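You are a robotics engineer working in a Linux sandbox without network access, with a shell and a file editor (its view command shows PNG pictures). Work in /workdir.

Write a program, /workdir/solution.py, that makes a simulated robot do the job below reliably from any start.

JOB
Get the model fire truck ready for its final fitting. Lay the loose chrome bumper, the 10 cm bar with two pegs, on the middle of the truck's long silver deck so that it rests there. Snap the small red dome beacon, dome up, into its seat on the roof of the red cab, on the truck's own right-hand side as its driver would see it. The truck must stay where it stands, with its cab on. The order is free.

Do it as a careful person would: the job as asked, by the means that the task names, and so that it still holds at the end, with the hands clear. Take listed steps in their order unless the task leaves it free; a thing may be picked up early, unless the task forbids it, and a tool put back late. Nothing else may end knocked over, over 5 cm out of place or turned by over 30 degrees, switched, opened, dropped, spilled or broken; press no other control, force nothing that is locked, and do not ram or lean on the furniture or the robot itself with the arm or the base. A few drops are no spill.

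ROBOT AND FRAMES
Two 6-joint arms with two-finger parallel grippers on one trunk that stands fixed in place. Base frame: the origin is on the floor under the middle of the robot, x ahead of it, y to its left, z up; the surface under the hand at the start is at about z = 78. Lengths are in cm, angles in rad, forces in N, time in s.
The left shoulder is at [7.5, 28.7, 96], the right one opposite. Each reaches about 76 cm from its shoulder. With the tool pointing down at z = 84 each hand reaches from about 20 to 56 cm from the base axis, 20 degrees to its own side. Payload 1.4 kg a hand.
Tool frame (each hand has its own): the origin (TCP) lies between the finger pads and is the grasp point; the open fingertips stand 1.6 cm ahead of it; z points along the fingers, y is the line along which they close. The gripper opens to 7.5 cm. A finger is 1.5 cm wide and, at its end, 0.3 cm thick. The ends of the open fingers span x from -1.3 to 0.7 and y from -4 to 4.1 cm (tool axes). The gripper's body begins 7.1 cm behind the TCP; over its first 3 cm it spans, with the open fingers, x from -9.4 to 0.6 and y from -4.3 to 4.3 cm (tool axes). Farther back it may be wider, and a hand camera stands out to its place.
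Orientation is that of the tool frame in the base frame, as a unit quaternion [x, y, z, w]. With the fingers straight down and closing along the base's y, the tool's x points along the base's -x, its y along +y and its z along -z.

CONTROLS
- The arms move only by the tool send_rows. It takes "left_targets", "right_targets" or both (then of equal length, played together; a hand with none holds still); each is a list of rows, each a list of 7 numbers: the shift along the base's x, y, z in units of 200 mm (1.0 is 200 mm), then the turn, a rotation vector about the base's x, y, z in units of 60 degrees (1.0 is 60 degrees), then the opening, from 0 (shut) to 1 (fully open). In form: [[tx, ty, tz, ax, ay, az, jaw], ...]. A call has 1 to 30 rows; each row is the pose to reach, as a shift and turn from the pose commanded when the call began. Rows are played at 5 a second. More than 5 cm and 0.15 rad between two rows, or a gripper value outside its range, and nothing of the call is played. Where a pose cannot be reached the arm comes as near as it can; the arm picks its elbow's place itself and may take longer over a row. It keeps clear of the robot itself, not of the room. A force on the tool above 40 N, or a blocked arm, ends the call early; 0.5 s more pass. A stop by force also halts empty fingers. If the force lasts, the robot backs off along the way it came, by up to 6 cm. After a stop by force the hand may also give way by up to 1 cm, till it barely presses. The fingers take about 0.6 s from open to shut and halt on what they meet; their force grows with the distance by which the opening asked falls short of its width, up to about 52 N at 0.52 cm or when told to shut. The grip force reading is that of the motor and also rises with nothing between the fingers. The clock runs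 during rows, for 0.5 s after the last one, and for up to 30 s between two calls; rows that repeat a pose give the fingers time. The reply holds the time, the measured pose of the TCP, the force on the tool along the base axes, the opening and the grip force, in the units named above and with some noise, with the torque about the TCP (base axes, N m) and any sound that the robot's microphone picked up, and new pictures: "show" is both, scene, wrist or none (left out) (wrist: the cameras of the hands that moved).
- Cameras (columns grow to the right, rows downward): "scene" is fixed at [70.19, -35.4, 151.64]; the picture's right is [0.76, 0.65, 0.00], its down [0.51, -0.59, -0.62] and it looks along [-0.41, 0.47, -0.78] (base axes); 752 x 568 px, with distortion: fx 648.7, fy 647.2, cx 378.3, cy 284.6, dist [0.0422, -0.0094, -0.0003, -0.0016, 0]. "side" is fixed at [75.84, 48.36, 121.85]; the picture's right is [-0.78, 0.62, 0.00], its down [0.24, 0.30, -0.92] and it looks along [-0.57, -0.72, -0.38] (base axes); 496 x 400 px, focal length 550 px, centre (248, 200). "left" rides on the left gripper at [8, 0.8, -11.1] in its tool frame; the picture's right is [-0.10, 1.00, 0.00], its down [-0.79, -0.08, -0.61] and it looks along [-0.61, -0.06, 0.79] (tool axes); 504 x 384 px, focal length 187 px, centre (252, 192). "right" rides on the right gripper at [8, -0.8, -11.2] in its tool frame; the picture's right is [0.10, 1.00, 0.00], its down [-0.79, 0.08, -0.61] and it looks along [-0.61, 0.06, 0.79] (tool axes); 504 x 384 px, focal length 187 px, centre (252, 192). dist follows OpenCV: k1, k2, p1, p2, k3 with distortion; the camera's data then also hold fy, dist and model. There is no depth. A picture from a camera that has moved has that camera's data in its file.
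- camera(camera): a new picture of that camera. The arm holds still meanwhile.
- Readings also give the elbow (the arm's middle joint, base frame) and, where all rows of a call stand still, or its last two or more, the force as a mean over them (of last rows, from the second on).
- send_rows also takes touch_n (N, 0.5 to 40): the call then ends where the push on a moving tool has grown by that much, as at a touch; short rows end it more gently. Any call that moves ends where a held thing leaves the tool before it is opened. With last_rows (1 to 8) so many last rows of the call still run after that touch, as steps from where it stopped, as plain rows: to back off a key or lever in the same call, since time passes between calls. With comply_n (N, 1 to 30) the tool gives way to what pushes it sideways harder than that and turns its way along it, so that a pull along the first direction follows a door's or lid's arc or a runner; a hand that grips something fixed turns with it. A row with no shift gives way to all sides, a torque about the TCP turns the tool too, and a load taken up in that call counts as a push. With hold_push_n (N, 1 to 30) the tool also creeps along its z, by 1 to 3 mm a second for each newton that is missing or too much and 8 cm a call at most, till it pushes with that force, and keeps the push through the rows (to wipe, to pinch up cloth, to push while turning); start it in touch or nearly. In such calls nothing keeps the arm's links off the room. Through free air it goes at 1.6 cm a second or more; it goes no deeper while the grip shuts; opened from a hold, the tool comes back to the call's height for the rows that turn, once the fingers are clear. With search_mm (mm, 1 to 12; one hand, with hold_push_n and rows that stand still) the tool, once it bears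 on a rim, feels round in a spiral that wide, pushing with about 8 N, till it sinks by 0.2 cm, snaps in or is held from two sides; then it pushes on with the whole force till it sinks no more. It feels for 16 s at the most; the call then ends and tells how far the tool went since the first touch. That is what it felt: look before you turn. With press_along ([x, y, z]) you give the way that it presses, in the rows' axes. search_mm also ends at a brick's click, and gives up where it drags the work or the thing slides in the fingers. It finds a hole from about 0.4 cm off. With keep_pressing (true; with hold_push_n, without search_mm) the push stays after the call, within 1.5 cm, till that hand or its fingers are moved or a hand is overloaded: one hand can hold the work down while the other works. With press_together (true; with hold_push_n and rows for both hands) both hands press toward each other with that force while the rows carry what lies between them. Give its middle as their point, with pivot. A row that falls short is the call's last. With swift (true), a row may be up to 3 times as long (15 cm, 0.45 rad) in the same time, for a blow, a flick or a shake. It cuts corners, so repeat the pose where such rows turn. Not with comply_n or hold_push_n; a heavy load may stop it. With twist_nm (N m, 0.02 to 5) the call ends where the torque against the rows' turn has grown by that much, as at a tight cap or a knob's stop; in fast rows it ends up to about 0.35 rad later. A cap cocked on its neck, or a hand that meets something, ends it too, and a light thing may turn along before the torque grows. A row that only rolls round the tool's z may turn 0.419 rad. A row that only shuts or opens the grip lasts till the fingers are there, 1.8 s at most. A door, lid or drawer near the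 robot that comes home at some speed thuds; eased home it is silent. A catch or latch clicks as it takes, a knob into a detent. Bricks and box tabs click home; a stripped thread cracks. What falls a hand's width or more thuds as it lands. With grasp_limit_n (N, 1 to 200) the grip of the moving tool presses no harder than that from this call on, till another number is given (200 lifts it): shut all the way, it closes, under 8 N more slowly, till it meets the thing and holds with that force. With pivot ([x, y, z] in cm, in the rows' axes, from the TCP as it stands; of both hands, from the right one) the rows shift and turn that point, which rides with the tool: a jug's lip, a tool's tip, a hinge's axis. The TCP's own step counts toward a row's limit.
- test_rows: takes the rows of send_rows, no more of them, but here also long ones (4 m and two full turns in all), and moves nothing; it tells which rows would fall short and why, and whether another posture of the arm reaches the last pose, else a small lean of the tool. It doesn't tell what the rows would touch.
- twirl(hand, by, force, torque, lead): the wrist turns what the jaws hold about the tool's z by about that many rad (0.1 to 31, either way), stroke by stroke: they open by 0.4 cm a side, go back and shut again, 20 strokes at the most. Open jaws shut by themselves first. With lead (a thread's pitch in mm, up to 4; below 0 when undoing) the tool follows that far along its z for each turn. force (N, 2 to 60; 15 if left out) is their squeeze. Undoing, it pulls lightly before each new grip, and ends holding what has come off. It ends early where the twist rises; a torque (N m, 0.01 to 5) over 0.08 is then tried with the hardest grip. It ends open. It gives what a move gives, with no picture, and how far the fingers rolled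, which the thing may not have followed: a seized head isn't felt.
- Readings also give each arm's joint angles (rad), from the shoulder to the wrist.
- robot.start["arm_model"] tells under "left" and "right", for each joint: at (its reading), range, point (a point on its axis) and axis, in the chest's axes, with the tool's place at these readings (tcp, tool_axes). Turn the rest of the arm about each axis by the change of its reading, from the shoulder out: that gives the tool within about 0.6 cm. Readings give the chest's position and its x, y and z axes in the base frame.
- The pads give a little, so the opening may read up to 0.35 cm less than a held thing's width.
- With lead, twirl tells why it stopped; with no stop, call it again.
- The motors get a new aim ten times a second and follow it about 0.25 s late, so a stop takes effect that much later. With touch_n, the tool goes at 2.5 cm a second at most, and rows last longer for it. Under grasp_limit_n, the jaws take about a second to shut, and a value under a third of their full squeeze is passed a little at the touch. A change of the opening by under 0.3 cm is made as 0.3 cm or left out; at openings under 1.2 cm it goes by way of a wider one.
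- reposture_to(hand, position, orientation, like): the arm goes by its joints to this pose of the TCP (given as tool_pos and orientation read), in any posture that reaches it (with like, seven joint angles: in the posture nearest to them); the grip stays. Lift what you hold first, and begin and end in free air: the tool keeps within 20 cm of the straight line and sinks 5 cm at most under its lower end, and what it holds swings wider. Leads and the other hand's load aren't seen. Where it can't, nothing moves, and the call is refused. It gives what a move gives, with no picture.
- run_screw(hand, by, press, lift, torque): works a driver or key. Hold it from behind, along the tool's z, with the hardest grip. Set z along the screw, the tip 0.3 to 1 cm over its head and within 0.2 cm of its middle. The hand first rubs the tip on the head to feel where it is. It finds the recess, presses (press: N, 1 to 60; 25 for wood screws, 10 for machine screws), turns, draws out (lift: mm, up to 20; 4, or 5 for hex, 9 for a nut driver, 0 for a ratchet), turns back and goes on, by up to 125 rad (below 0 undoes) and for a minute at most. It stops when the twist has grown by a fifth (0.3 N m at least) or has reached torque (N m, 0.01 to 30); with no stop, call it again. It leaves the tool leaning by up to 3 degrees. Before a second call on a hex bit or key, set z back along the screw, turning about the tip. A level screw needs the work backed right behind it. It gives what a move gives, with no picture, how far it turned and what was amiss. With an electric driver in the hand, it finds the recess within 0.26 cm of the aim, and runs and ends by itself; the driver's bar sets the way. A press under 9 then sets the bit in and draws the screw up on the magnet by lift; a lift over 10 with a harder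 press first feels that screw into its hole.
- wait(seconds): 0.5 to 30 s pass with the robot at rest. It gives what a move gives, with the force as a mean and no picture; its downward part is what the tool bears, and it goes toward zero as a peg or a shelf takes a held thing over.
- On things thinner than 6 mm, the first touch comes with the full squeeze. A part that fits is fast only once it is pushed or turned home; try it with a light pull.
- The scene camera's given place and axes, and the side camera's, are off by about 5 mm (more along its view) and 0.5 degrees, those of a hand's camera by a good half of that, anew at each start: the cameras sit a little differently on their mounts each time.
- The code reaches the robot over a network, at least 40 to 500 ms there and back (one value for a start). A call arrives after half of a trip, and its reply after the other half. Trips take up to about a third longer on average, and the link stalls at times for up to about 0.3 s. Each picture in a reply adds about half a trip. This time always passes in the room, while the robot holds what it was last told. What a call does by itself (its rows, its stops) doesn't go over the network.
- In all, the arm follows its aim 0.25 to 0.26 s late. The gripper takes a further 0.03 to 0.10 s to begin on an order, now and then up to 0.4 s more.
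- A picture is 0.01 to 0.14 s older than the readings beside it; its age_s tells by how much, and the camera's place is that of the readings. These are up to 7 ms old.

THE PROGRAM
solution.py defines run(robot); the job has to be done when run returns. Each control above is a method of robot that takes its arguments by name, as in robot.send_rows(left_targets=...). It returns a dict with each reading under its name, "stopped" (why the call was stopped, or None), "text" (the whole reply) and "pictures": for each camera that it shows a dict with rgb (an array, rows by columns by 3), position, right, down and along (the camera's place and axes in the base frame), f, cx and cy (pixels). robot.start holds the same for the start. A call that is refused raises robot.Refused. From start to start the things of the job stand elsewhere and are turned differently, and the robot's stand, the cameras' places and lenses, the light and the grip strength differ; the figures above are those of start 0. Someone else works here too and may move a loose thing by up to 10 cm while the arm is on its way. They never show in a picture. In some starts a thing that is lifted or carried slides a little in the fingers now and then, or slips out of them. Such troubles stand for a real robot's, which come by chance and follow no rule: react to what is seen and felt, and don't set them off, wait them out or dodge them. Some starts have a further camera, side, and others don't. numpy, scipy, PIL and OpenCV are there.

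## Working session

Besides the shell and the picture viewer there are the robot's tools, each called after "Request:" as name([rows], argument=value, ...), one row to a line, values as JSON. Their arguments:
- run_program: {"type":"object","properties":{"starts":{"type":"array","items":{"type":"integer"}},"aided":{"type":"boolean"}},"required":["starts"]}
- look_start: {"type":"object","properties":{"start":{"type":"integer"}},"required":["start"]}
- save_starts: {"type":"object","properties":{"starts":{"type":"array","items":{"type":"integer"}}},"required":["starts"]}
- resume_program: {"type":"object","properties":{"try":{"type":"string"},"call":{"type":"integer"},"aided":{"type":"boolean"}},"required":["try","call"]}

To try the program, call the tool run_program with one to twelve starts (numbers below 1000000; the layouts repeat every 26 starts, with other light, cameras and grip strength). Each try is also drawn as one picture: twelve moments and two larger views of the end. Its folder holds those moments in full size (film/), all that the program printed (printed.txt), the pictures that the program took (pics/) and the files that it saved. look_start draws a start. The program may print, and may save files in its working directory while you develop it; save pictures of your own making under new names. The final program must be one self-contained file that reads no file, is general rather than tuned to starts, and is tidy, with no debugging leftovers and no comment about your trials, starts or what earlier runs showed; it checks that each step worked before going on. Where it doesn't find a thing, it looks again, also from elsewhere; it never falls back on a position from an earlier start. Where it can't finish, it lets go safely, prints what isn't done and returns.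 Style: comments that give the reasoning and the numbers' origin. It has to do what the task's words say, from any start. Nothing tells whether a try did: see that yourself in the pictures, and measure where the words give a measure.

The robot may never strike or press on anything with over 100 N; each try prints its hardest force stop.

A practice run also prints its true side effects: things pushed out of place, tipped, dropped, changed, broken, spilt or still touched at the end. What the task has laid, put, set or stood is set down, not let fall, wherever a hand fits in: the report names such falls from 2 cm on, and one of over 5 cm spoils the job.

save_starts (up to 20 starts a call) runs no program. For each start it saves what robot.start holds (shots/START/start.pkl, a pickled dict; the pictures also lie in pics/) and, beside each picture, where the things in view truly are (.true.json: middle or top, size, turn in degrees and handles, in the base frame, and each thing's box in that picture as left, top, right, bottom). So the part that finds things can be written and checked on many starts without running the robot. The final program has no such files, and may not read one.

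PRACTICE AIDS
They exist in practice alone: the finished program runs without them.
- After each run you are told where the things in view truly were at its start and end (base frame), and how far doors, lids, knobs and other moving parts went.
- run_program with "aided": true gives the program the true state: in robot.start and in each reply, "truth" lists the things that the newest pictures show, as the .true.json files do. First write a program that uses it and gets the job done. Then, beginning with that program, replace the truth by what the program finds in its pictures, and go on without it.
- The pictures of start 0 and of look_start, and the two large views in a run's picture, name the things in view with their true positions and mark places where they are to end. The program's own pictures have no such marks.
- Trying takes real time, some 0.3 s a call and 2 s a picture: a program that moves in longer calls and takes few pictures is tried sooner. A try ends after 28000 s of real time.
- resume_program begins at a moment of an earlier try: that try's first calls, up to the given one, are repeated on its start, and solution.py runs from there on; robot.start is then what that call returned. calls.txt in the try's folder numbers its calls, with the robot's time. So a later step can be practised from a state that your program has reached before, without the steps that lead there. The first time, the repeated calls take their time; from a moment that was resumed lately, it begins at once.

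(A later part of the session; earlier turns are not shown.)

```bash
cd /workdir/dev; wc -l src/*; cat src/a_head.py; cat src/e_job.py
```

```text
   74 src/a_head.py
  234 src/b_vis.py
   90 src/c_find.py
  297 src/d_arm.py
  519 src/e_job.py
   49 src/z_dev.py
 1263 total
"""Lay the chrome bumper on the fire truck's deck and snap the beacon into the cab's roof.

The arms' readings are off by millimetres and degrees, so the hand cameras measure each hand
against the truck itself. All places are in cm in the truck's frame: the origin on the floor
under the cab's middle, y the way the truck drives, x to its driver's right, z up.
"""
import collections
import copy
import itertools
import re

import cv2
import numpy as np
from scipy.spatial.transform import Rotation

UP = np.array([0.0, 0.0, 1.0])
TABLE = 78.0

# The truck's measures, taken from pictures of the model.
DECK_Z, DECK_HALF, DECK_REAR, DECK_FRONT, DECK_PLATE = 83.8, 4.83, -39.2, -7.35, 0.2
LEDGE_X, LEDGE_Z, LEDGE_REAR = -4.57, 84.7, -27.6  # a step along the deck's left side
DECK_MIDDLE = np.array([0.2, -18.6, DECK_Z])       # of the free stretch beside that step
SEAT = np.array([2.42, 0.48, 87.26])               # the front boss on the roof's right side
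SEAT_SLOPE = np.array([0.24, 0.0, 1.0])            # the normal of the roof there
# The roof is a convex cap: rings of (height, half width, y where the round front begins, front).
ROOF_RINGS, ROOF_REAR = ((86.5, 3.89, 1.9, 3.92), (87.15, 3.28, 1.7, 3.4), (87.5, 1.5, 0.5, 1.8)), -4.45
TRUCK_BOXES = np.array([
    [[-4.0, -4.5, TABLE], [4.0, 4.2, 87.5]],       # cab
    [[-5.0, -7.4, TABLE], [5.0, 5.6, 84.0]],       # bonnet and mudguards
    [[-5.0, -40.4, TABLE], [5.0, -7.3, DECK_Z]],   # body
    [[-4.6, -27.7, TABLE], [-2.4, -7.3, LEDGE_Z]],  # step
    [[-2.1, -10.5, TABLE], [2.1, -7.0, 86.5]]])    # boom rest

# The bumper in its own frame: the origin under the bar's middle, x the way the pegs point.
BAR_HEIGHT, BAR_WIDTH, BAR_HALF = 0.95, 1.55, 4.8
STRIP_HALF = np.array([0.54, 2.85])                # the cream strip on top of the bar
PEG_Y, PEG_Z, PEG_END = 1.2, 0.4, 2.75

# The beacon: a red dome on a chrome rim with a peg below; heights above the peg's end.
DOME_WIDTH, DOME_Z = 0.75, 0.8

# A finger's outline as its hand's camera sees it: (tool x, thickness outward from the pad, tool z).
FINGER = np.array([[-2.78, 0, -1.5], [-0.46, 0, 1.6], [0.59, 0, 1.6], [0.59, 0.29, 1.6],
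                   [0.66, 0.74, -1.16], [0.66, 1.3, -2.5]])
FULL_OPEN = 7.5


class Trouble(Exception):
    """A step did not work; the text says which."""


def turn(vector):
    return Rotation.from_rotvec(vector).as_matrix()


def square(axes):
    """The nearest exact rotation; rounding errors would otherwise grow from fit to fit."""
    return Rotation.from_matrix(axes).as_matrix()


def turn_between(start, end):
    return Rotation.from_matrix(end @ start.T).as_rotvec()


def attitude(yaw, pitch=0.0, roll=0.0):
    """Tool axes from degrees. All zero: fingers down, closing along y, the camera on the -x side.
    Pitch leans the fingers away from the camera, roll leans them along their closing line."""
    return Rotation.from_euler("ZYX", [yaw, -pitch, roll], degrees=True).as_matrix() @ np.diag([-1, 1, -1])


def length(vectors):
    return np.linalg.norm(vectors, axis=-1)


# ---------------------------------------------------------------- the job

ROOF_MIDDLE = np.array([0.0, 0.0, 87.0])
TABLE_MIDDLE = np.array([8.0, -15.0, TABLE])  # of the part that the hands can reach
HOLD_DOWN = np.array([0.5, -27.0, DECK_Z])  # just ahead of the rear axle, so that all wheels bear
HOVER = 4.5         # the height from which a hand has its last wide look, 2 cm over the bumper's lamps
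BAR_HOVER = 6.5     # from here the fingers hide none of the bumper
TOUCH_GAP = 0.1     # the fingertips' outline stays this far above what they rest on
DOME_GRIP_Z = 0.6   # ... over the peg's end: midway between the rim (0.45) and the dome's round top (0.75)
DOME_STRADDLE = 2.8
TIP_MIDDLE = np.mean(TIP_X)

# The ways to take the bumper: the hand's yaw from the pegs' direction (degrees), where in the bumper's
# frame the fingers go, and their opening as they come down. They go across the bar, between the pegs
# or at the strip's nearer end, or else round both pegs.
Grip = collections.namedtuple("Grip", "yaw at straddle cost")
GRIPS = [Grip(-90, (-0.15, 0, 0), 2.8, 0), Grip(90, (-0.15, 0, 0), 2.8, 0),
         Grip(-90, (-0.1, 2.4, 0), 2.8, 10), Grip(90, (-0.1, -2.4, 0), 2.8, 10),
         Grip(0, (2.0, 0, 0), 3.9, 8), Grip(180, (2.0, 0, 0), 3.9, 8)]
# A part in a hand: its middle and balls round it in the tool's frame, the tool's axes for setting
# it down, and the joints with which it was taken.
Load = collections.namedtuple("Load", "middle balls axes taken")


def note(*words):
    pass


def lowest_tip(R, opening):
    """The height of the fingers' lowest corner over the TCP (below 0)."""
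    return min(R[2] @ [x, side * opening / 2, TIP_Z] for x in TIP_X for side in (-1, 1))


def over(place, R, grip_x, height, opening):
    """The TCP's place that puts the point grip_x of the fingers' end edge straight above place,
    with their lowest corner at that height over it."""
    p = place - R @ [grip_x, 0, TIP_Z]
    return np.r_[p[:2], place[2] + height - lowest_tip(R, opening)]


def cheapest(choices, rate):
    """Of the choices, each a cost followed by the arguments of rate, the one that costs least
    once rate's cost is added; or None."""
    best = np.inf, None
    for cost, *choice in sorted(choices):
        if cost < best[0]:
            best = min(best, (cost + rate(*choice), *choice), key=lambda rated: rated[0])
    return best if best[0] < np.inf else None


def standing_cost(hand, place, R, grip_x, opening, elbow):
    """What it costs to stand at place: coming near the truck, and bending the elbow less than
    the given angle (rad). A stretched arm jumps by millimetres whenever it is told anything."""
    p = over(place, R, grip_x, 0, opening)
    gap = min(hand.clearance(p + z * UP, R, opening, table=False) for z in (0, 2, HOVER))
    q = hand.solve(p, R, 0.06) if gap > 0.3 else None
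    return np.inf if q is None else 30 * max(0, 1.6 - gap) + 100 * max(0, elbow - q[2])


def home_in(hand, aim, measure, tolerance, tries, openings=None):
    """Slide in again and again, correcting the aim, till the error that measure() gives (cm, in
    the truck's frame) passes tolerance(error). Gives the aim and whether it passed."""
    for count in range(tries):
        hand.slide_in(aim, openings=openings)
        error = measure()
        note("  home_in", error)
        if tolerance(error):
            return aim, True
        # Later errors are mostly chance, which should not be followed in full.
        aim = hand.moved(aim, error * (0.85 if count < 1 or length(error) > 0.6 else 0.5 if count < 4 else 0.3))
    return aim, False


def feel(hand, aim, level):
    """From aim, go down till the fingers meet a surface near that level. The camera gives its
    height only to some millimetres, and a grip needs it to one.
    Gives the aim at which they just touch; the hand is left pressing with about 6 N."""
    def height():
        p, R = hand.pose()
        return p[2] + lowest_tip(R, hand.opening) - TOUCH_GAP - level

    start = height()
    for below in (0.9, 1.4, 1.9):
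        hand.slide_in(hand.moved(aim, -(start + below) * UP))
        found = height()
        note("touch", hand, below, found)
        if found + below > 0.7:  # held up by more than friction could
            hand.offset = hand.offset - found * UP
            return hand.moved(aim, (found - start) * UP)
    raise Trouble("the fingers don't meet the surface")


def let_go(hand):
    """Open slowly and only as far as needed, and draw the fingers up."""
    width = hand.read("gripper_width")
    hand.send([hand.aim] * 5, np.linspace(width, width + 1.4, 5))
    hand.load = None
    hand.rise(4)


class Job:
    def __init__(self, robot):
        self.link = Link(robot)
        self.left, self.right = self.hands = [Hand(self.link, side) for side in ("left", "right")]
        self.fixed = [name for name in ("scene", "side") if name in robot.start["pictures"]]
        self.first_views = [View(robot.start["pictures"][side]) for side in ("left", "right")]

    # -------- finding the way about

    def survey(self):
        """Fold both arms back, which frees the view, and find the truck."""
        for hand in self.hands:
            hand.follow(hand.between([hand.joints(), hand.parking()]), FULL_OPEN)
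        # The fixed cameras' places are the better known; the hands' first pictures are the reserve.
        for view in itertools.chain((self.link.view(name) for name in reversed(self.fixed)), self.first_views):
            _, origin, yaw = find_truck(view)
            fitted = self.align_fixed(view.inside(turn(UP * yaw), origin))
            if fitted is not None:
                axes = view.axes @ fitted.axes.T
                frame = turn(UP * np.arctan2(axes[1, 0], axes[0, 0]))
                roof = view.on_level(fitted.project(ROOF_MIDDLE), ROOF_MIDDLE[2])
                for hand in self.hands:
                    hand.frame, hand.origin = frame, roof - ROOF_MIDDLE
                note("truck", hand.origin, np.degrees(np.arctan2(axes[1, 0], axes[0, 0])))
                return
        raise Trouble("the truck is not to be seen")

    @staticmethod
    def align_fixed(view):
        # The truck may be some cm and degrees off, the camera's own tilt only about 0.5 degrees.
        return align_with_truck(view, ROOF_MIDDLE, np.array([1.5, 1.5, 0.4, 0.008, 0.008, 0.06]))

    def views(self):
        """New pictures in the truck's frame, one after the other: first of the fixed cameras, then
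        of each hand from above the truck."""
        for name in self.fixed:
            view = self.link.view(name).inside(self.left.frame, self.left.origin)
            yield self.align_fixed(view) or view
        for hand, place in ((self.left, SEAT), (self.right, DECK_MIDDLE)):
            view = self.lookout(hand, place)
            hand.travel(hand.parking())
            yield view

    @staticmethod
    def lookout(hand, place):
        """Look down on the truck and on place from above, and take the hand's bearings anew."""
        # From over the cab slantwise back, or from over the deck's middle: both ends are in view.
        y, yaw = (0, -40) if place[1] > -8 or hand.side == "left" else (-22, 0)
        for x, z in ((3, 94), (0, 96), (-4, 94)):
            p = np.array([x, y, z])
            choices = (hand.solve(p, attitude(yaw, pitch), 0.05) for pitch in range(5, 41, 5))
            q = next((q for q in choices if q is not None), None)
            if q is not None:
                hand.travel(q, FULL_OPEN)
                hand.look()
                if hand.sight_fingers(afresh=True):
                    view = hand.sight_truck(afresh=True)
                    note("lookout", hand, view is not None)
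                    if view is not None:
                        return view
        raise Trouble(f"the {hand.side} hand's camera can't make out the truck")

    def withdraw(self):
        """Take both hands away from the truck, with what they hold."""
        for hand in self.hands:
            if hand.opening == 0 and (not hand.holds() or hand.load is None):
                let_go(hand)
            if np.abs(hand.joints() - hand.parking()).max() > 0.2:
                hand.rise(3)
                hand.travel(hand.parking())

    def put_back(self):
        """Set what a hand still holds down where it was taken."""
        for hand in self.hands:
            if hand.holds():
                above = hand.moved(hand.load.taken, 1.5 * UP)
                hand.travel(hand.moved(above, 2 * UP))
                hand.slide_in(above)
                hand.slide_in(hand.load.taken)
                let_go(hand)

    def persist(self, step, tries):
        """Try a step till it works; gives whether it did."""
        for _ in range(tries):
            try:
                self.withdraw()
                step()
                return True
            except Trouble as trouble:
                print(f"{step.__name__}: {trouble}")
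                note("TROUBLE", step.__name__, str(trouble), self.left, _truth("chrome bumper"))
        return False

    # -------- the bumper

    @staticmethod
    def sight_bumper(view, near, reach, doubt):
        """The bumper's place and yaw within reach of near, or None. The camera's height over the
        surface may be off by doubt (cm), which at a grazing angle changes the strip's size."""
        score, place, yaw = max((find_bumper(view, near, reach, near[2] + z) for z in {-doubt, 0, doubt, 2 * doubt}),
                                key=lambda found: found[0])
        found = measure_bumper(view, place, yaw, [0.5, 0.5, 0.05 + doubt / 2]) if score > 0.25 else None
        note("sight bumper", score, place, found)
        return found

    def seek_bumper(self):
        for view in self.views():
            found = self.sight_bumper(view, TABLE_MIDDLE, 34, 0)
            if found:
                return found
        raise Trouble("the bumper is not to be seen")

    @staticmethod
    def plan_deck(hand, grip, pitch):
        """The hand's attitude that lays the bumper along the deck, or None."""
        for yaw in sorted((grip.yaw, grip.yaw - 180), key=lambda yaw: -np.cos(np.radians(yaw - hand.bearing(DECK_MIDDLE)))):
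            if standing_cost(hand, DECK_MIDDLE + 0.8 * UP, attitude(yaw, pitch), TIP_MIDDLE, 1.5, 0) < np.inf:
                return attitude(yaw, pitch)
        return None

    def plan_bumper(self, hand, place, yaw):
        """The most upright way to take the bumper that also reaches the deck: (cost, grip, skew, pitch,
        roll). Skewed fingers turn it as they close; rolled ones lift a pad off it, which costs most."""
        def rate(grip, skew, pitch, roll):
            R = attitude(np.degrees(yaw) + grip.yaw + skew, pitch, roll)
            cost = standing_cost(hand, place + turn(UP * yaw) @ grip.at, R, TIP_MIDDLE, grip.straddle, 0.8)
            return cost if cost == np.inf or self.plan_deck(hand, grip, pitch) is not None else np.inf

        return cheapest([(grip.cost + 1.5 * abs(skew) + abs(pitch) + 2.5 * abs(roll), grip, skew, pitch, roll)
                         for grip in GRIPS for skew in (-10, 0, 10) for pitch in range(-20, 41, 4)
                         for roll in (range(-12, 13, 4) if grip.yaw % 180 else [0])], rate)

    def take_bumper(self):
        place, yaw = self.seek_bumper()
        plans = [(plan[0] + 5 * (hand is self.left), hand) for hand in self.hands if (plan := self.plan_bumper(hand, place, yaw))]
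        if not plans:
            raise Trouble("the bumper is out of reach")
        hand = min(plans, key=lambda plan: plan[0])[1]
        place, yaw = self.sight_bumper(self.lookout(hand, place), np.r_[place[:2], TABLE], 12, 0) or (place, yaw)
        place[2] = TABLE

        def goal(R, height):
            return over(place + turn(UP * yaw) @ grip.at, R, TIP_MIDDLE, height, grip.straddle)

        for _ in range(4):  # till it is found where it was expected
            plan = self.plan_bumper(hand, place, yaw)
            note("plan", hand.side, plan)
            if plan is None:
                raise Trouble("the bumper is out of reach")
            _, grip, skew, pitch, roll = plan
            R = attitude(np.degrees(yaw) + grip.yaw + skew, pitch, roll)
            hand.travel(hand.moved(hand.reach(goal(R, 0), R), BAR_HOVER * UP), grip.straddle)
            found = self.sight_bumper(hand.look(), place, 12, 0.8)
            if found is None:
                raise Trouble("the bumper is not where it was")
            # The strip's size tells how far it is, and with that how high the hand really stands.
            (was, was_yaw), (place, yaw) = (place, yaw), found
            hand.offset[2] += TABLE - place[2]
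            place[2] = TABLE
            if length(place - was) < 3 and np.cos(yaw - was_yaw) > np.cos(0.15):
                break

        def error(height):
            # Low down, the camera grazes the strip or the fingers hide it; the last place then holds.
            found = measure_bumper(hand.look(), place, yaw, [0.15, 0.15, 0.15])
            note("  track bumper", found)
            if found:
                place[:2] = found[0][:2]
            p, now = hand.pose()
            return goal(now, height) - p

        aim = hand.rocked(hand.joints(), UP * np.arcsin(np.sin(yaw - was_yaw)), np.zeros(3))
        aim = hand.moved(aim, goal(R, 1.9) - hand.pose()[0])
        aim, _ = home_in(hand, aim, lambda: error(1.9), lambda e: length(e[:2]) < 0.2 and abs(e[2]) < 0.4, 8)
        # The fingers stay lightly on the table, which keeps them at the low bar's height.
        aim = hand.moved(feel(hand, aim, TABLE), -0.3 * UP)
        aim, _ = home_in(hand, aim, lambda: error(0) * [1, 1, 0], lambda e: length(e) < 0.3, 6)
        p, R = hand.pose()
        # Closing lines it up with the pads and centres it between them.
        axes = attitude(grip.yaw, pitch).T
        bar = R.T @ (place - p) * [1, 0, 1]
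        hand.set_opening(0, 3)
        note("closed bumper", hand.read("gripper_width"), bar)
        if hand.holds():
            # The whole of it, pegs included, is to lie in the deck's middle.
            hand.load = Load(bar + axes[:, 0] * (PEG_END - BAR_WIDTH / 2) / 2, [(*(bar + axes @ [0, y, 1]), 1) for y in (-4, 0, 4)],
                             self.plan_deck(hand, grip, pitch), aim)
            hand.rise(3)
            hand.look()
            note("lifted bumper", hand.read("gripper_width"))
        if not hand.holds():
            raise Trouble("the bumper is not in the fingers")
        return hand

    def lay_bumper(self):
        hand = next((hand for hand in self.hands if hand.holds()), None) or self.take_bumper()
        R = hand.load.axes
        goal = DECK_MIDDLE + [0.3, 0, 1.2] - R @ hand.load.middle  # a little away from the step
        aim = hand.reach(goal, R)
        hand.travel(hand.moved(aim, 1.5 * UP))
        note("carried", hand.read("gripper_width"))
        aim, _ = home_in(hand, aim, lambda: goal - hand.pose()[0], lambda e: length(e) < 0.3, 4)
        # The fingertips stood on the table with it, so they meet the deck together.
        hand.press(feel(hand, aim, DECK_Z), 0)
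        hand.look()
        note("down bumper", hand.read("gripper_width"))
        let_go(hand)
        view = hand.look()
        note("final", self.sight_bumper(view, DECK_MIDDLE, 6, 0.4))

    # -------- the beacon

    def seek_beacon(self):
        for view in self.views():
            found = find_beacons(view, TABLE_MIDDLE, 34)
            note("seek beacon", found[:2])
            if found and found[0][0] > 0.13:
                return found[0][1]
        raise Trouble("the beacon is not to be seen")

    @staticmethod
    def dome_grip_x(pitch):
        """A leaning pad reaches lowest at one corner, so the dome is taken nearer to that."""
        return np.clip(0.15 + pitch / 70, -0.2, 0.45)

    @staticmethod
    def plan_seat(hand, pitch):
        """Best is the view from the front left, with the roof and the deck beside the fingers."""
        for yaw in sorted(range(-120, 121, 10), key=lambda yaw: abs(yaw + 29)):
            R = attitude(yaw, pitch)
            q = hand.solve(over(SEAT, R, 0.2, 0, 1), R, 0.1)
            if q is not None and q[2] > 0.8:
                return R
        return None

    def plan_beacon(self, hand, dome):
        """The most upright way to take the beacon that also reaches the seat: (cost, yaw, pitch). The
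        pads must stand plumb, since the dome lines up with them, and the less the hand turns
        afterwards the better."""
        pitches = [pitch for pitch in range(-15, 46, 3) if self.plan_seat(hand, pitch) is not None]
        return cheapest(
            [(abs(pitch - 6) + abs(yaw + 30) / 8, yaw, pitch) for pitch in pitches for yaw in range(-180, 180, 5)],
            lambda yaw, pitch: standing_cost(hand, dome - DOME_Z * UP, attitude(yaw, pitch), self.dome_grip_x(pitch), DOME_STRADDLE, 0.95))

    def hold_truck(self, hand):
        """The seat lies ahead of the front axle, and the push that snaps the beacon in would about
        tip the truck. A few newtons on the deck prevent that, and keep it from rolling."""
        self.lookout(hand, HOLD_DOWN)
        yaw = hand.bearing(HOLD_DOWN)
        plan = cheapest([(pitch, pitch) for pitch in range(0, 31, 5)], lambda pitch: standing_cost(
            hand, HOLD_DOWN + 2 * UP, attitude(yaw, pitch), TIP_MIDDLE, 1.5, 1.1))
        if plan is None:
            raise Trouble("the deck is out of reach")
        R = attitude(yaw, plan[1])
        aim = hand.reach(over(HOLD_DOWN, R, TIP_MIDDLE, 1.5, 1.5), R)
        hand.travel(hand.moved(aim, 1.5 * UP), 1.5)
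        hand.slide_in(aim)
        feel(hand, aim, DECK_Z)

    def take_beacon(self, hand, dome):
        found = find_beacons(self.lookout(hand, dome), dome, 12)
        if found and found[0][0] > 0.13:
            dome = found[0][1]
        for _ in range(4):  # till it is found where it was expected
            plan = self.plan_beacon(hand, dome)
            note("plan", hand.side, plan, dome)
            if plan is None:
                raise Trouble("the beacon is out of reach")
            R, grip_x = attitude(*plan[1:]), self.dome_grip_x(plan[2])
            hand.travel(hand.moved(hand.reach(over(dome - DOME_Z * UP, R, grip_x, 0, DOME_STRADDLE), R), HOVER * UP), DOME_STRADDLE)
            found = find_beacons(hand.look(), dome, 12)
            note("hover", found[:2], hand)
            if not found or found[0][0] < 0.2:
                raise Trouble("the beacon is not where it was")
            was, dome = dome, found[0][1]
            if length(dome - was) < 1.5:
                break

        def error(height):
            nonlocal dome
            hand.look()
            hand.sight_fingers(afresh=False)
            view = hand.placed()
            pixel = measure_dome(view, dome, 1.0)
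            if pixel is None:
                raise Trouble("the beacon is not where it was")
            dome = view.on_level(pixel, TABLE + DOME_Z)
            p, now = hand.pose()
            return over(dome - DOME_Z * UP, now, grip_x, height, DOME_WIDTH) - p

        aim = hand.moved(hand.joints(), error(2.0))
        aim, _ = home_in(hand, aim, lambda: error(2.0), lambda e: length(e[:2]) < 0.25 and abs(e[2]) < 0.4, 6)
        aim = hand.moved(feel(hand, aim, TABLE), (DOME_GRIP_Z - TOUCH_GAP) * UP)
        aim, _ = home_in(hand, aim, lambda: error(DOME_GRIP_Z), lambda e: length(e) < 0.25, 6)
        aim, there = home_in(hand, aim, lambda: error(DOME_GRIP_Z), lambda e: (
            abs(e @ R[:, 1]) < 0.04 and abs(e[2]) < 0.07 and length(e[:2]) < 0.15), 30, (2.6, 1.6))
        if not there:
            raise Trouble("the fingers won't centre on the beacon")
        p, now = hand.pose()
        held = now.T @ (dome - p) * [1, 0, 1]
        note("before close", hand, held)
        hand.set_opening(0, 1)
        hand.look()
        note("closed", hand, hand.read("gripper_width"), hand.pose()[0] - p)
        if hand.holds():
            hand.load = Load(held, [], self.plan_seat(hand, plan[2]), aim)
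            hand.rise(3)
            self.sight_load(hand)
            note("lifted", hand, hand.read("gripper_width"), hand.load.middle)
        if not hand.holds():
            raise Trouble("the beacon is not in the fingers")

    @staticmethod
    def sight_load(hand):
        """See where the dome sits between the pads, taking its height there as known."""
        hand.look()
        pixel = measure_dome(hand.own, hand.load.middle, 0.6)
        if pixel is None or not hand.holds():
            raise Trouble("the beacon is not in the fingers")
        up, ray = hand.load.axes[2], hand.own.ray(pixel)
        hand.load = hand.load._replace(middle=hand.own.place + ray * ((hand.load.middle - hand.own.place) @ up) / (ray @ up))

    def find_hole(self, hand, aim, dome_error):
        """Tap round the seat, starting from aim, and yield the aim whenever the peg sinks in.

        The hole leaves about 0.5 mm of play and has no lead-in, and sliding the peg only drags the
        loose cab along. Each tap lands a millimetre off by chance; the camera tells where, and the
        next one goes where the hole is likeliest after all those misses. The peg enters only within
        some 4 degrees of upright and may sit more crooked in the fingers, so the lean varies too."""
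        grid = level_grid(np.zeros(3), 0.5, 0.02)
        ray = SEAT - hand.placed().place
        along = ray * [1, 1, 0] / length(ray[:2])
        untried, levels, wanted = np.ones(grid.shape[:2]), [0.0], np.zeros(3)
        for count in range(3 + 4 * 17):
            k = max(0, count - 2) % 17  # a sunflower's pattern, out to 9 degrees
            lean = np.radians(2.2) * np.sqrt(k) * turn(UP * 2.4 * count)[0]
            leaning = hand.rocked(aim, lean, hand.load.middle)
            hand.slide_in(leaning, 1.5)
            hand.press(leaning, 4)
            at = -dome_error()
            level = at @ SEAT_SLOPE
            note("tap", count, at, level, np.degrees(lean[:2]).round(), hand, hand.read("gripper_width"))
            if self.link.snapped or level < np.median(levels) - 0.09:  # the peg is 0.2 cm long
                yield leaning
            levels.append(level)
            # Straight up before anything else: the peg may have caught in the hole's mouth.
            hand.send(hand.between([hand.aim, leaning, hand.moved(leaning, 1.3 * UP)]))
            untried *= 1 - 0.3 * np.exp(-0.5 * (length((grid - at)[..., :2]) / 0.04) ** 2)
            # The camera is least sure along its view. An error there shows in the taps' level.
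            off = grid - np.clip(0.7 * np.median(levels) / (ray @ SEAT_SLOPE) * (ray @ along), -0.25, 0.25) * along
            far = np.hypot(off @ along / 0.12, off @ np.cross(UP, along) / 0.05)
            odds = untried * (np.exp(-0.5 * far ** 2) + 0.05 * np.exp(-0.5 * (far / 2.5) ** 2))
            likeliest = grid.reshape(-1, 3)[cv2.GaussianBlur(odds, (0, 0), 2.5).argmax()]
            miss = (wanted - at) * [1, 1, 0]
            aim = hand.moved(aim, likeliest - wanted + miss * (0.7 if length(miss) > 0.25 else 0.4))
            wanted = likeliest

    def snap_in(self, hand, aim):
        """With the peg in the hole, push, and rock a little till the beacon is upright enough to take."""
        peg = hand.load.middle - DOME_Z * hand.load.axes[2]
        for lean in [np.zeros(3), *(np.radians(4.5) * turn(UP * k * np.pi / 3) @ hand.reading()[1][:, 1] for k in (0, 3, 2, 5, 4, 1))]:
            leaning = hand.rocked(aim, lean, peg)
            if not self.link.snapped:
                hand.press(leaning, 9)
                hand.look()
                note("rock", np.degrees(lean[:2]).round(), hand, self.link.snapped)
            if self.link.snapped:
                # A strained grip can lever it out again unless the push lasts till the fingers are off.
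                hand.set_opening(2.0)
                hand.look()
                note("opened", hand, self.link.snapped)
                if self.link.snapped:
                    hand.load = None
                    hand.press(leaning, 0)
                    return True
                hand.set_opening(0)
        return False

    def seat_beacon(self):
        if self.link.snapped:
            return
        hand = self.left
        dome = None if hand.holds() else self.seek_beacon()
        self.hold_truck(self.right)
        if dome is not None:
            self.take_beacon(hand, dome)
        R, target = hand.load.axes, SEAT + DOME_Z * UP
        hand.travel(hand.moved(hand.reach(target - R @ hand.load.middle, R), 2.5 * UP))
        hand.look()
        note("over seat", hand.sight_truck(afresh=False) is not None, hand, hand.read("gripper_width"), measure_dome(hand.own, hand.load.middle, 0.6), hand.own.project(hand.load.middle))

        def error(height=0.0):
            hand.look()
            if not hand.holds():
                raise Trouble("the beacon is not in the fingers")
            if hand.sight_truck(afresh=False) is None:
                raise Trouble("the roof can't be made out")
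            p, now = hand.pose()
            return target + height * UP - (p + now @ hand.load.middle)

        aim, _ = home_in(hand, hand.reach(target + 0.6 * UP - R @ hand.load.middle, R), lambda: error(0.6),
                         lambda e: length(e[:2]) < 0.15 and abs(e[2]) < 0.15, 8)
        if not any(self.snap_in(hand, aim) for aim in self.find_hole(hand, hand.moved(aim, -0.85 * UP), error)):
            raise Trouble("the beacon doesn't snap in")
        hand.rise(3)
        hand.look()
        note("released", hand, self.link.snapped)
        if not self.link.snapped:
            raise Trouble("the beacon came out again")


def run(robot):
    job = Job(robot)
    job.survey()
    for step, what in ((job.seat_beacon, "the beacon is not in its seat"), (job.lay_bumper, "the bumper is not on the deck")):
        if not job.persist(step, 3):
            print("Not done:", what)
            job.persist(job.put_back, 2)
    job.persist(job.withdraw, 2)
```

```bash
cd /workdir/dev; ./rep2.sh 061; cat rep.sh; cat rep2.sh; cat sh.py
```

```text
== 061_start104 homing 21 taps 3 rocks 0 |  (20.48 -50 21) t3 w0.59  |  right (4.00 (-90 (-0.15 0 0) 2.80 0) 0 4 0)  w 1.41 t2 y104  | bu[  0.6 -18.4  85. ] t0 y-180
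== 061_start105 homing 15 taps 4 rocks 0 |  (24.12 -55 27) t10 w0.59  |  right (80.09 (0 (2.00 0 0) 3.90 8) 0 24 0)  w 0.0 t0 y9  | 
#82 TROUBLE lay_bumper the bumper is not in the fingers be[ 2.6 0.5 87.7] t0 y-71> bu[ 8.2 -10.1 79.2] t0 y9 
#92 TROUBLE lay_bumper the bumper is not where it was be[ 2.6 0.5 87.7] t0 y-71> bu[ 8.2 -10.1 79.2] t0 y9 
#99 TROUBLE lay_bumper the bumper is not where it was be[ 2.6 0.5 87.7] t0 y-71> bu[ 8.2 -10.1 79.2] t0 y9 
== 061_start106 homing 13 taps 213 rocks 42 |  (13.62 -55 15) t13 w0.76  |  right (20.00 (-90 (-0.15 0 0) 2.80 0) 0 20 0)  w 1.42 t3 y147  | bu[  0.8 -18.3  85. ] t0 y-180
#347 TROUBLE seat_beacon the beacon doesn't snap in be[ 2.1 0.6 88.5] t4 y-74> bu[ 12.3 -17.3 79.4] t3 y147 
#672 TROUBLE seat_beacon the beacon doesn't snap in be[ 2.1 0.6 88.4] t4 y-75> bu[ 12.3 -17.3 79.4] t3 y147 
#997 TROUBLE seat_beacon the beacon doesn't snap in be[ 2.1 0.6 88.5] t4 y-75> bu[ 12.5 -17.3 79.4] t3 y147 
== 061_start108 homing 12 taps 25 rocks 0 |  (24.12 -55 27) t2 w0.6  |  right (28.00 (0 (2.00 0 0) 3.90 8) 0 20 0)  w 2.6 t1 y25  | bu[  0.6 -18.2  85. ] t0 y2
== 061_start109 homing 27 taps 4 rocks 0 |  (9.12 -55 12) t3 w0.61  |  right (4.00 (-90 (-0.15 0 0) 2.80 0) 0 4 0)  w 1.39 t4 y77  | bu[  0.9 -18.5  85. ] t0 y180
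== 061_start110 homing 29 taps 161 rocks 44 |  (24.12 -55 27) t11 w0.63  |  right (10.00 (90 (-0.15 0 0) 2.80 0) 0 0 -4)  w 1.41 t2 y-2  | bu[  0.5 -18.8  85. ] t0 y1
#395 TROUBLE seat_beacon the beacon doesn't snap in be[ 1.8 0.6 88.2] t14 y-45> bu[ 13.6 -36.3 79.3] t2 y-3 
#722 TROUBLE seat_beacon the beacon doesn't snap in be[ 2.4 0.5 88.3] t14 y-45> bu[ 13.9 -36.3 79.3] t2 y-3 
#828 TROUBLE lay_bumper the right hand can't reach far enough be[ 2.6 0.4 87.7] t0 y-45> bu[ 13.9 -36.3 79.3] t2 y-3 
== 061_start112 homing 16 taps 6 rocks 0 |  (20.50 -50 24) t7 w0.65  |  right (30.75 (90 (-0.15 0 0) 2.80 0) 0 28 0)  w 1.41 t0 y-8  | bu[  1.5 -18.7  85. ] t0 y0
== 061_start113 homing 12 taps 2 rocks 0 |  (5.50 -50 9) t2 w0.62  |  right (12.00 (-90 (-0.15 0 0) 2.80 0) 0 12 0)  w 1.4 t3 y138  | bu[  0.4 -18.4  85. ] t0 y180
== 061_start114 homing 13 taps 19 rocks 0 |  (29.33 -55 30) t3 w0.59  |  right (24.00 (-90 (-0.15 0 0) 2.80 0) 0 24 0)   | 
#137 TROUBLE lay_bumper the bumper is not where it was be[ 2.6 0.4 87.7] t0 y-71> bu[ 12.2 -19.5 79.3] t5 y146 
#144 TROUBLE lay_bumper the bumper is not where it was be[ 2.6 0.4 87.7] t0 y-71> bu[ 12.2 -19.5 79.3] t5 y146 
#151 TROUBLE lay_bumper the bumper is not where it was be[ 2.6 0.4 87.7] t0 y-71> bu[ 12.2 -19.5 79.3] t5 y146 
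== 061_start115 homing 18 taps 3 rocks 0 |  (6.50 -50 9) t0 w0.6  |  right (0.00 (90 (-0.15 0 0) 2.80 0) 0 0 0)  w 1.4 t0 y-30  | bu[  0.5 -18.2  85. ] t0 y1
#!/bin/sh
# rep.sh RUNNO [pattern]: compact notes
for d in /workdir/runs/$1_*; do echo "== $(basename $d)"; grep -E "${2:-tap|rock|opened|released|touch|closed|final|plan|NOT}" $d/notes.txt | sed 's/<[lr] dp[^R]*dR\[[^]]*\]//; s/  */ /g; s/\[ /[/g; s/ \]/]/g' | cut -c1-150; done
#!/bin/sh
# one compact line per stage
for d in /workdir/runs/$1_*; do f=$d/notes.txt; echo "== $(basename $d) homing $(grep -c home_in $f) taps $(grep -c ' tap ' $f) rocks $(grep -c ' rock ' $f) | $(grep 'plan left' $f | head -1 | sed 's/.*left//; s/ \[.*//') $(grep 'closed <' $f | sed 's/.*\] t/t/; s/ y.*> / w/; s/ \[.*//' | tr '\n' ' ') | $(grep -E 'plan (right|left) \([0-9.]* \(' $f | tail -1 | sed 's/.*plan//') $(grep 'closed bumper' $f | sed 's/.*closed bumper/w/; s/\[.*\] t/t/' | tr '\n' ' ') | $(grep -E 'final' $f | tail -1| sed 's/.* bu/bu/')"; grep -E "TROUBLE" $f | sed 's/<[lr] dp[^R]*dR\[[^]]*\]//; s/  */ /g' | cut -c1-190; done
# usage: sh.py run n[:crop] ...   crop: f(ull) z(oom at tips) m(edium)
import sys,pickle,cv2,numpy as np,glob
run=glob.glob('/workdir/runs/'+sys.argv[1]+'*')[0]; L=pickle.load(open(run+'/log.pkl','rb')); ims=[]
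for a in sys.argv[2:]:
    n,k=(a.split(':')+['f'])[:2]; p=list(L[int(n)-1][1]['pictures'].values())[0]; im=cv2.imdecode(p['rgb'],1)
    if k=='z': im=im[140:200,215:295]
    if k=='m': im=im[95:230,165:345]
    im=cv2.resize(im,(400,300),interpolation=cv2.INTER_CUBIC if k!='f' else cv2.INTER_AREA); ims.append(cv2.putText(im,n,(3,15),0,.5,(255,255,0)))
while len(ims)%3 and len(ims)>3: ims.append(ims[0]*0)
cv2.imwrite('/workdir/dev/m.png',np.vstack([np.hstack(ims[i:i+3]) for i in range(0,len(ims),3)])[...,::-1])
```

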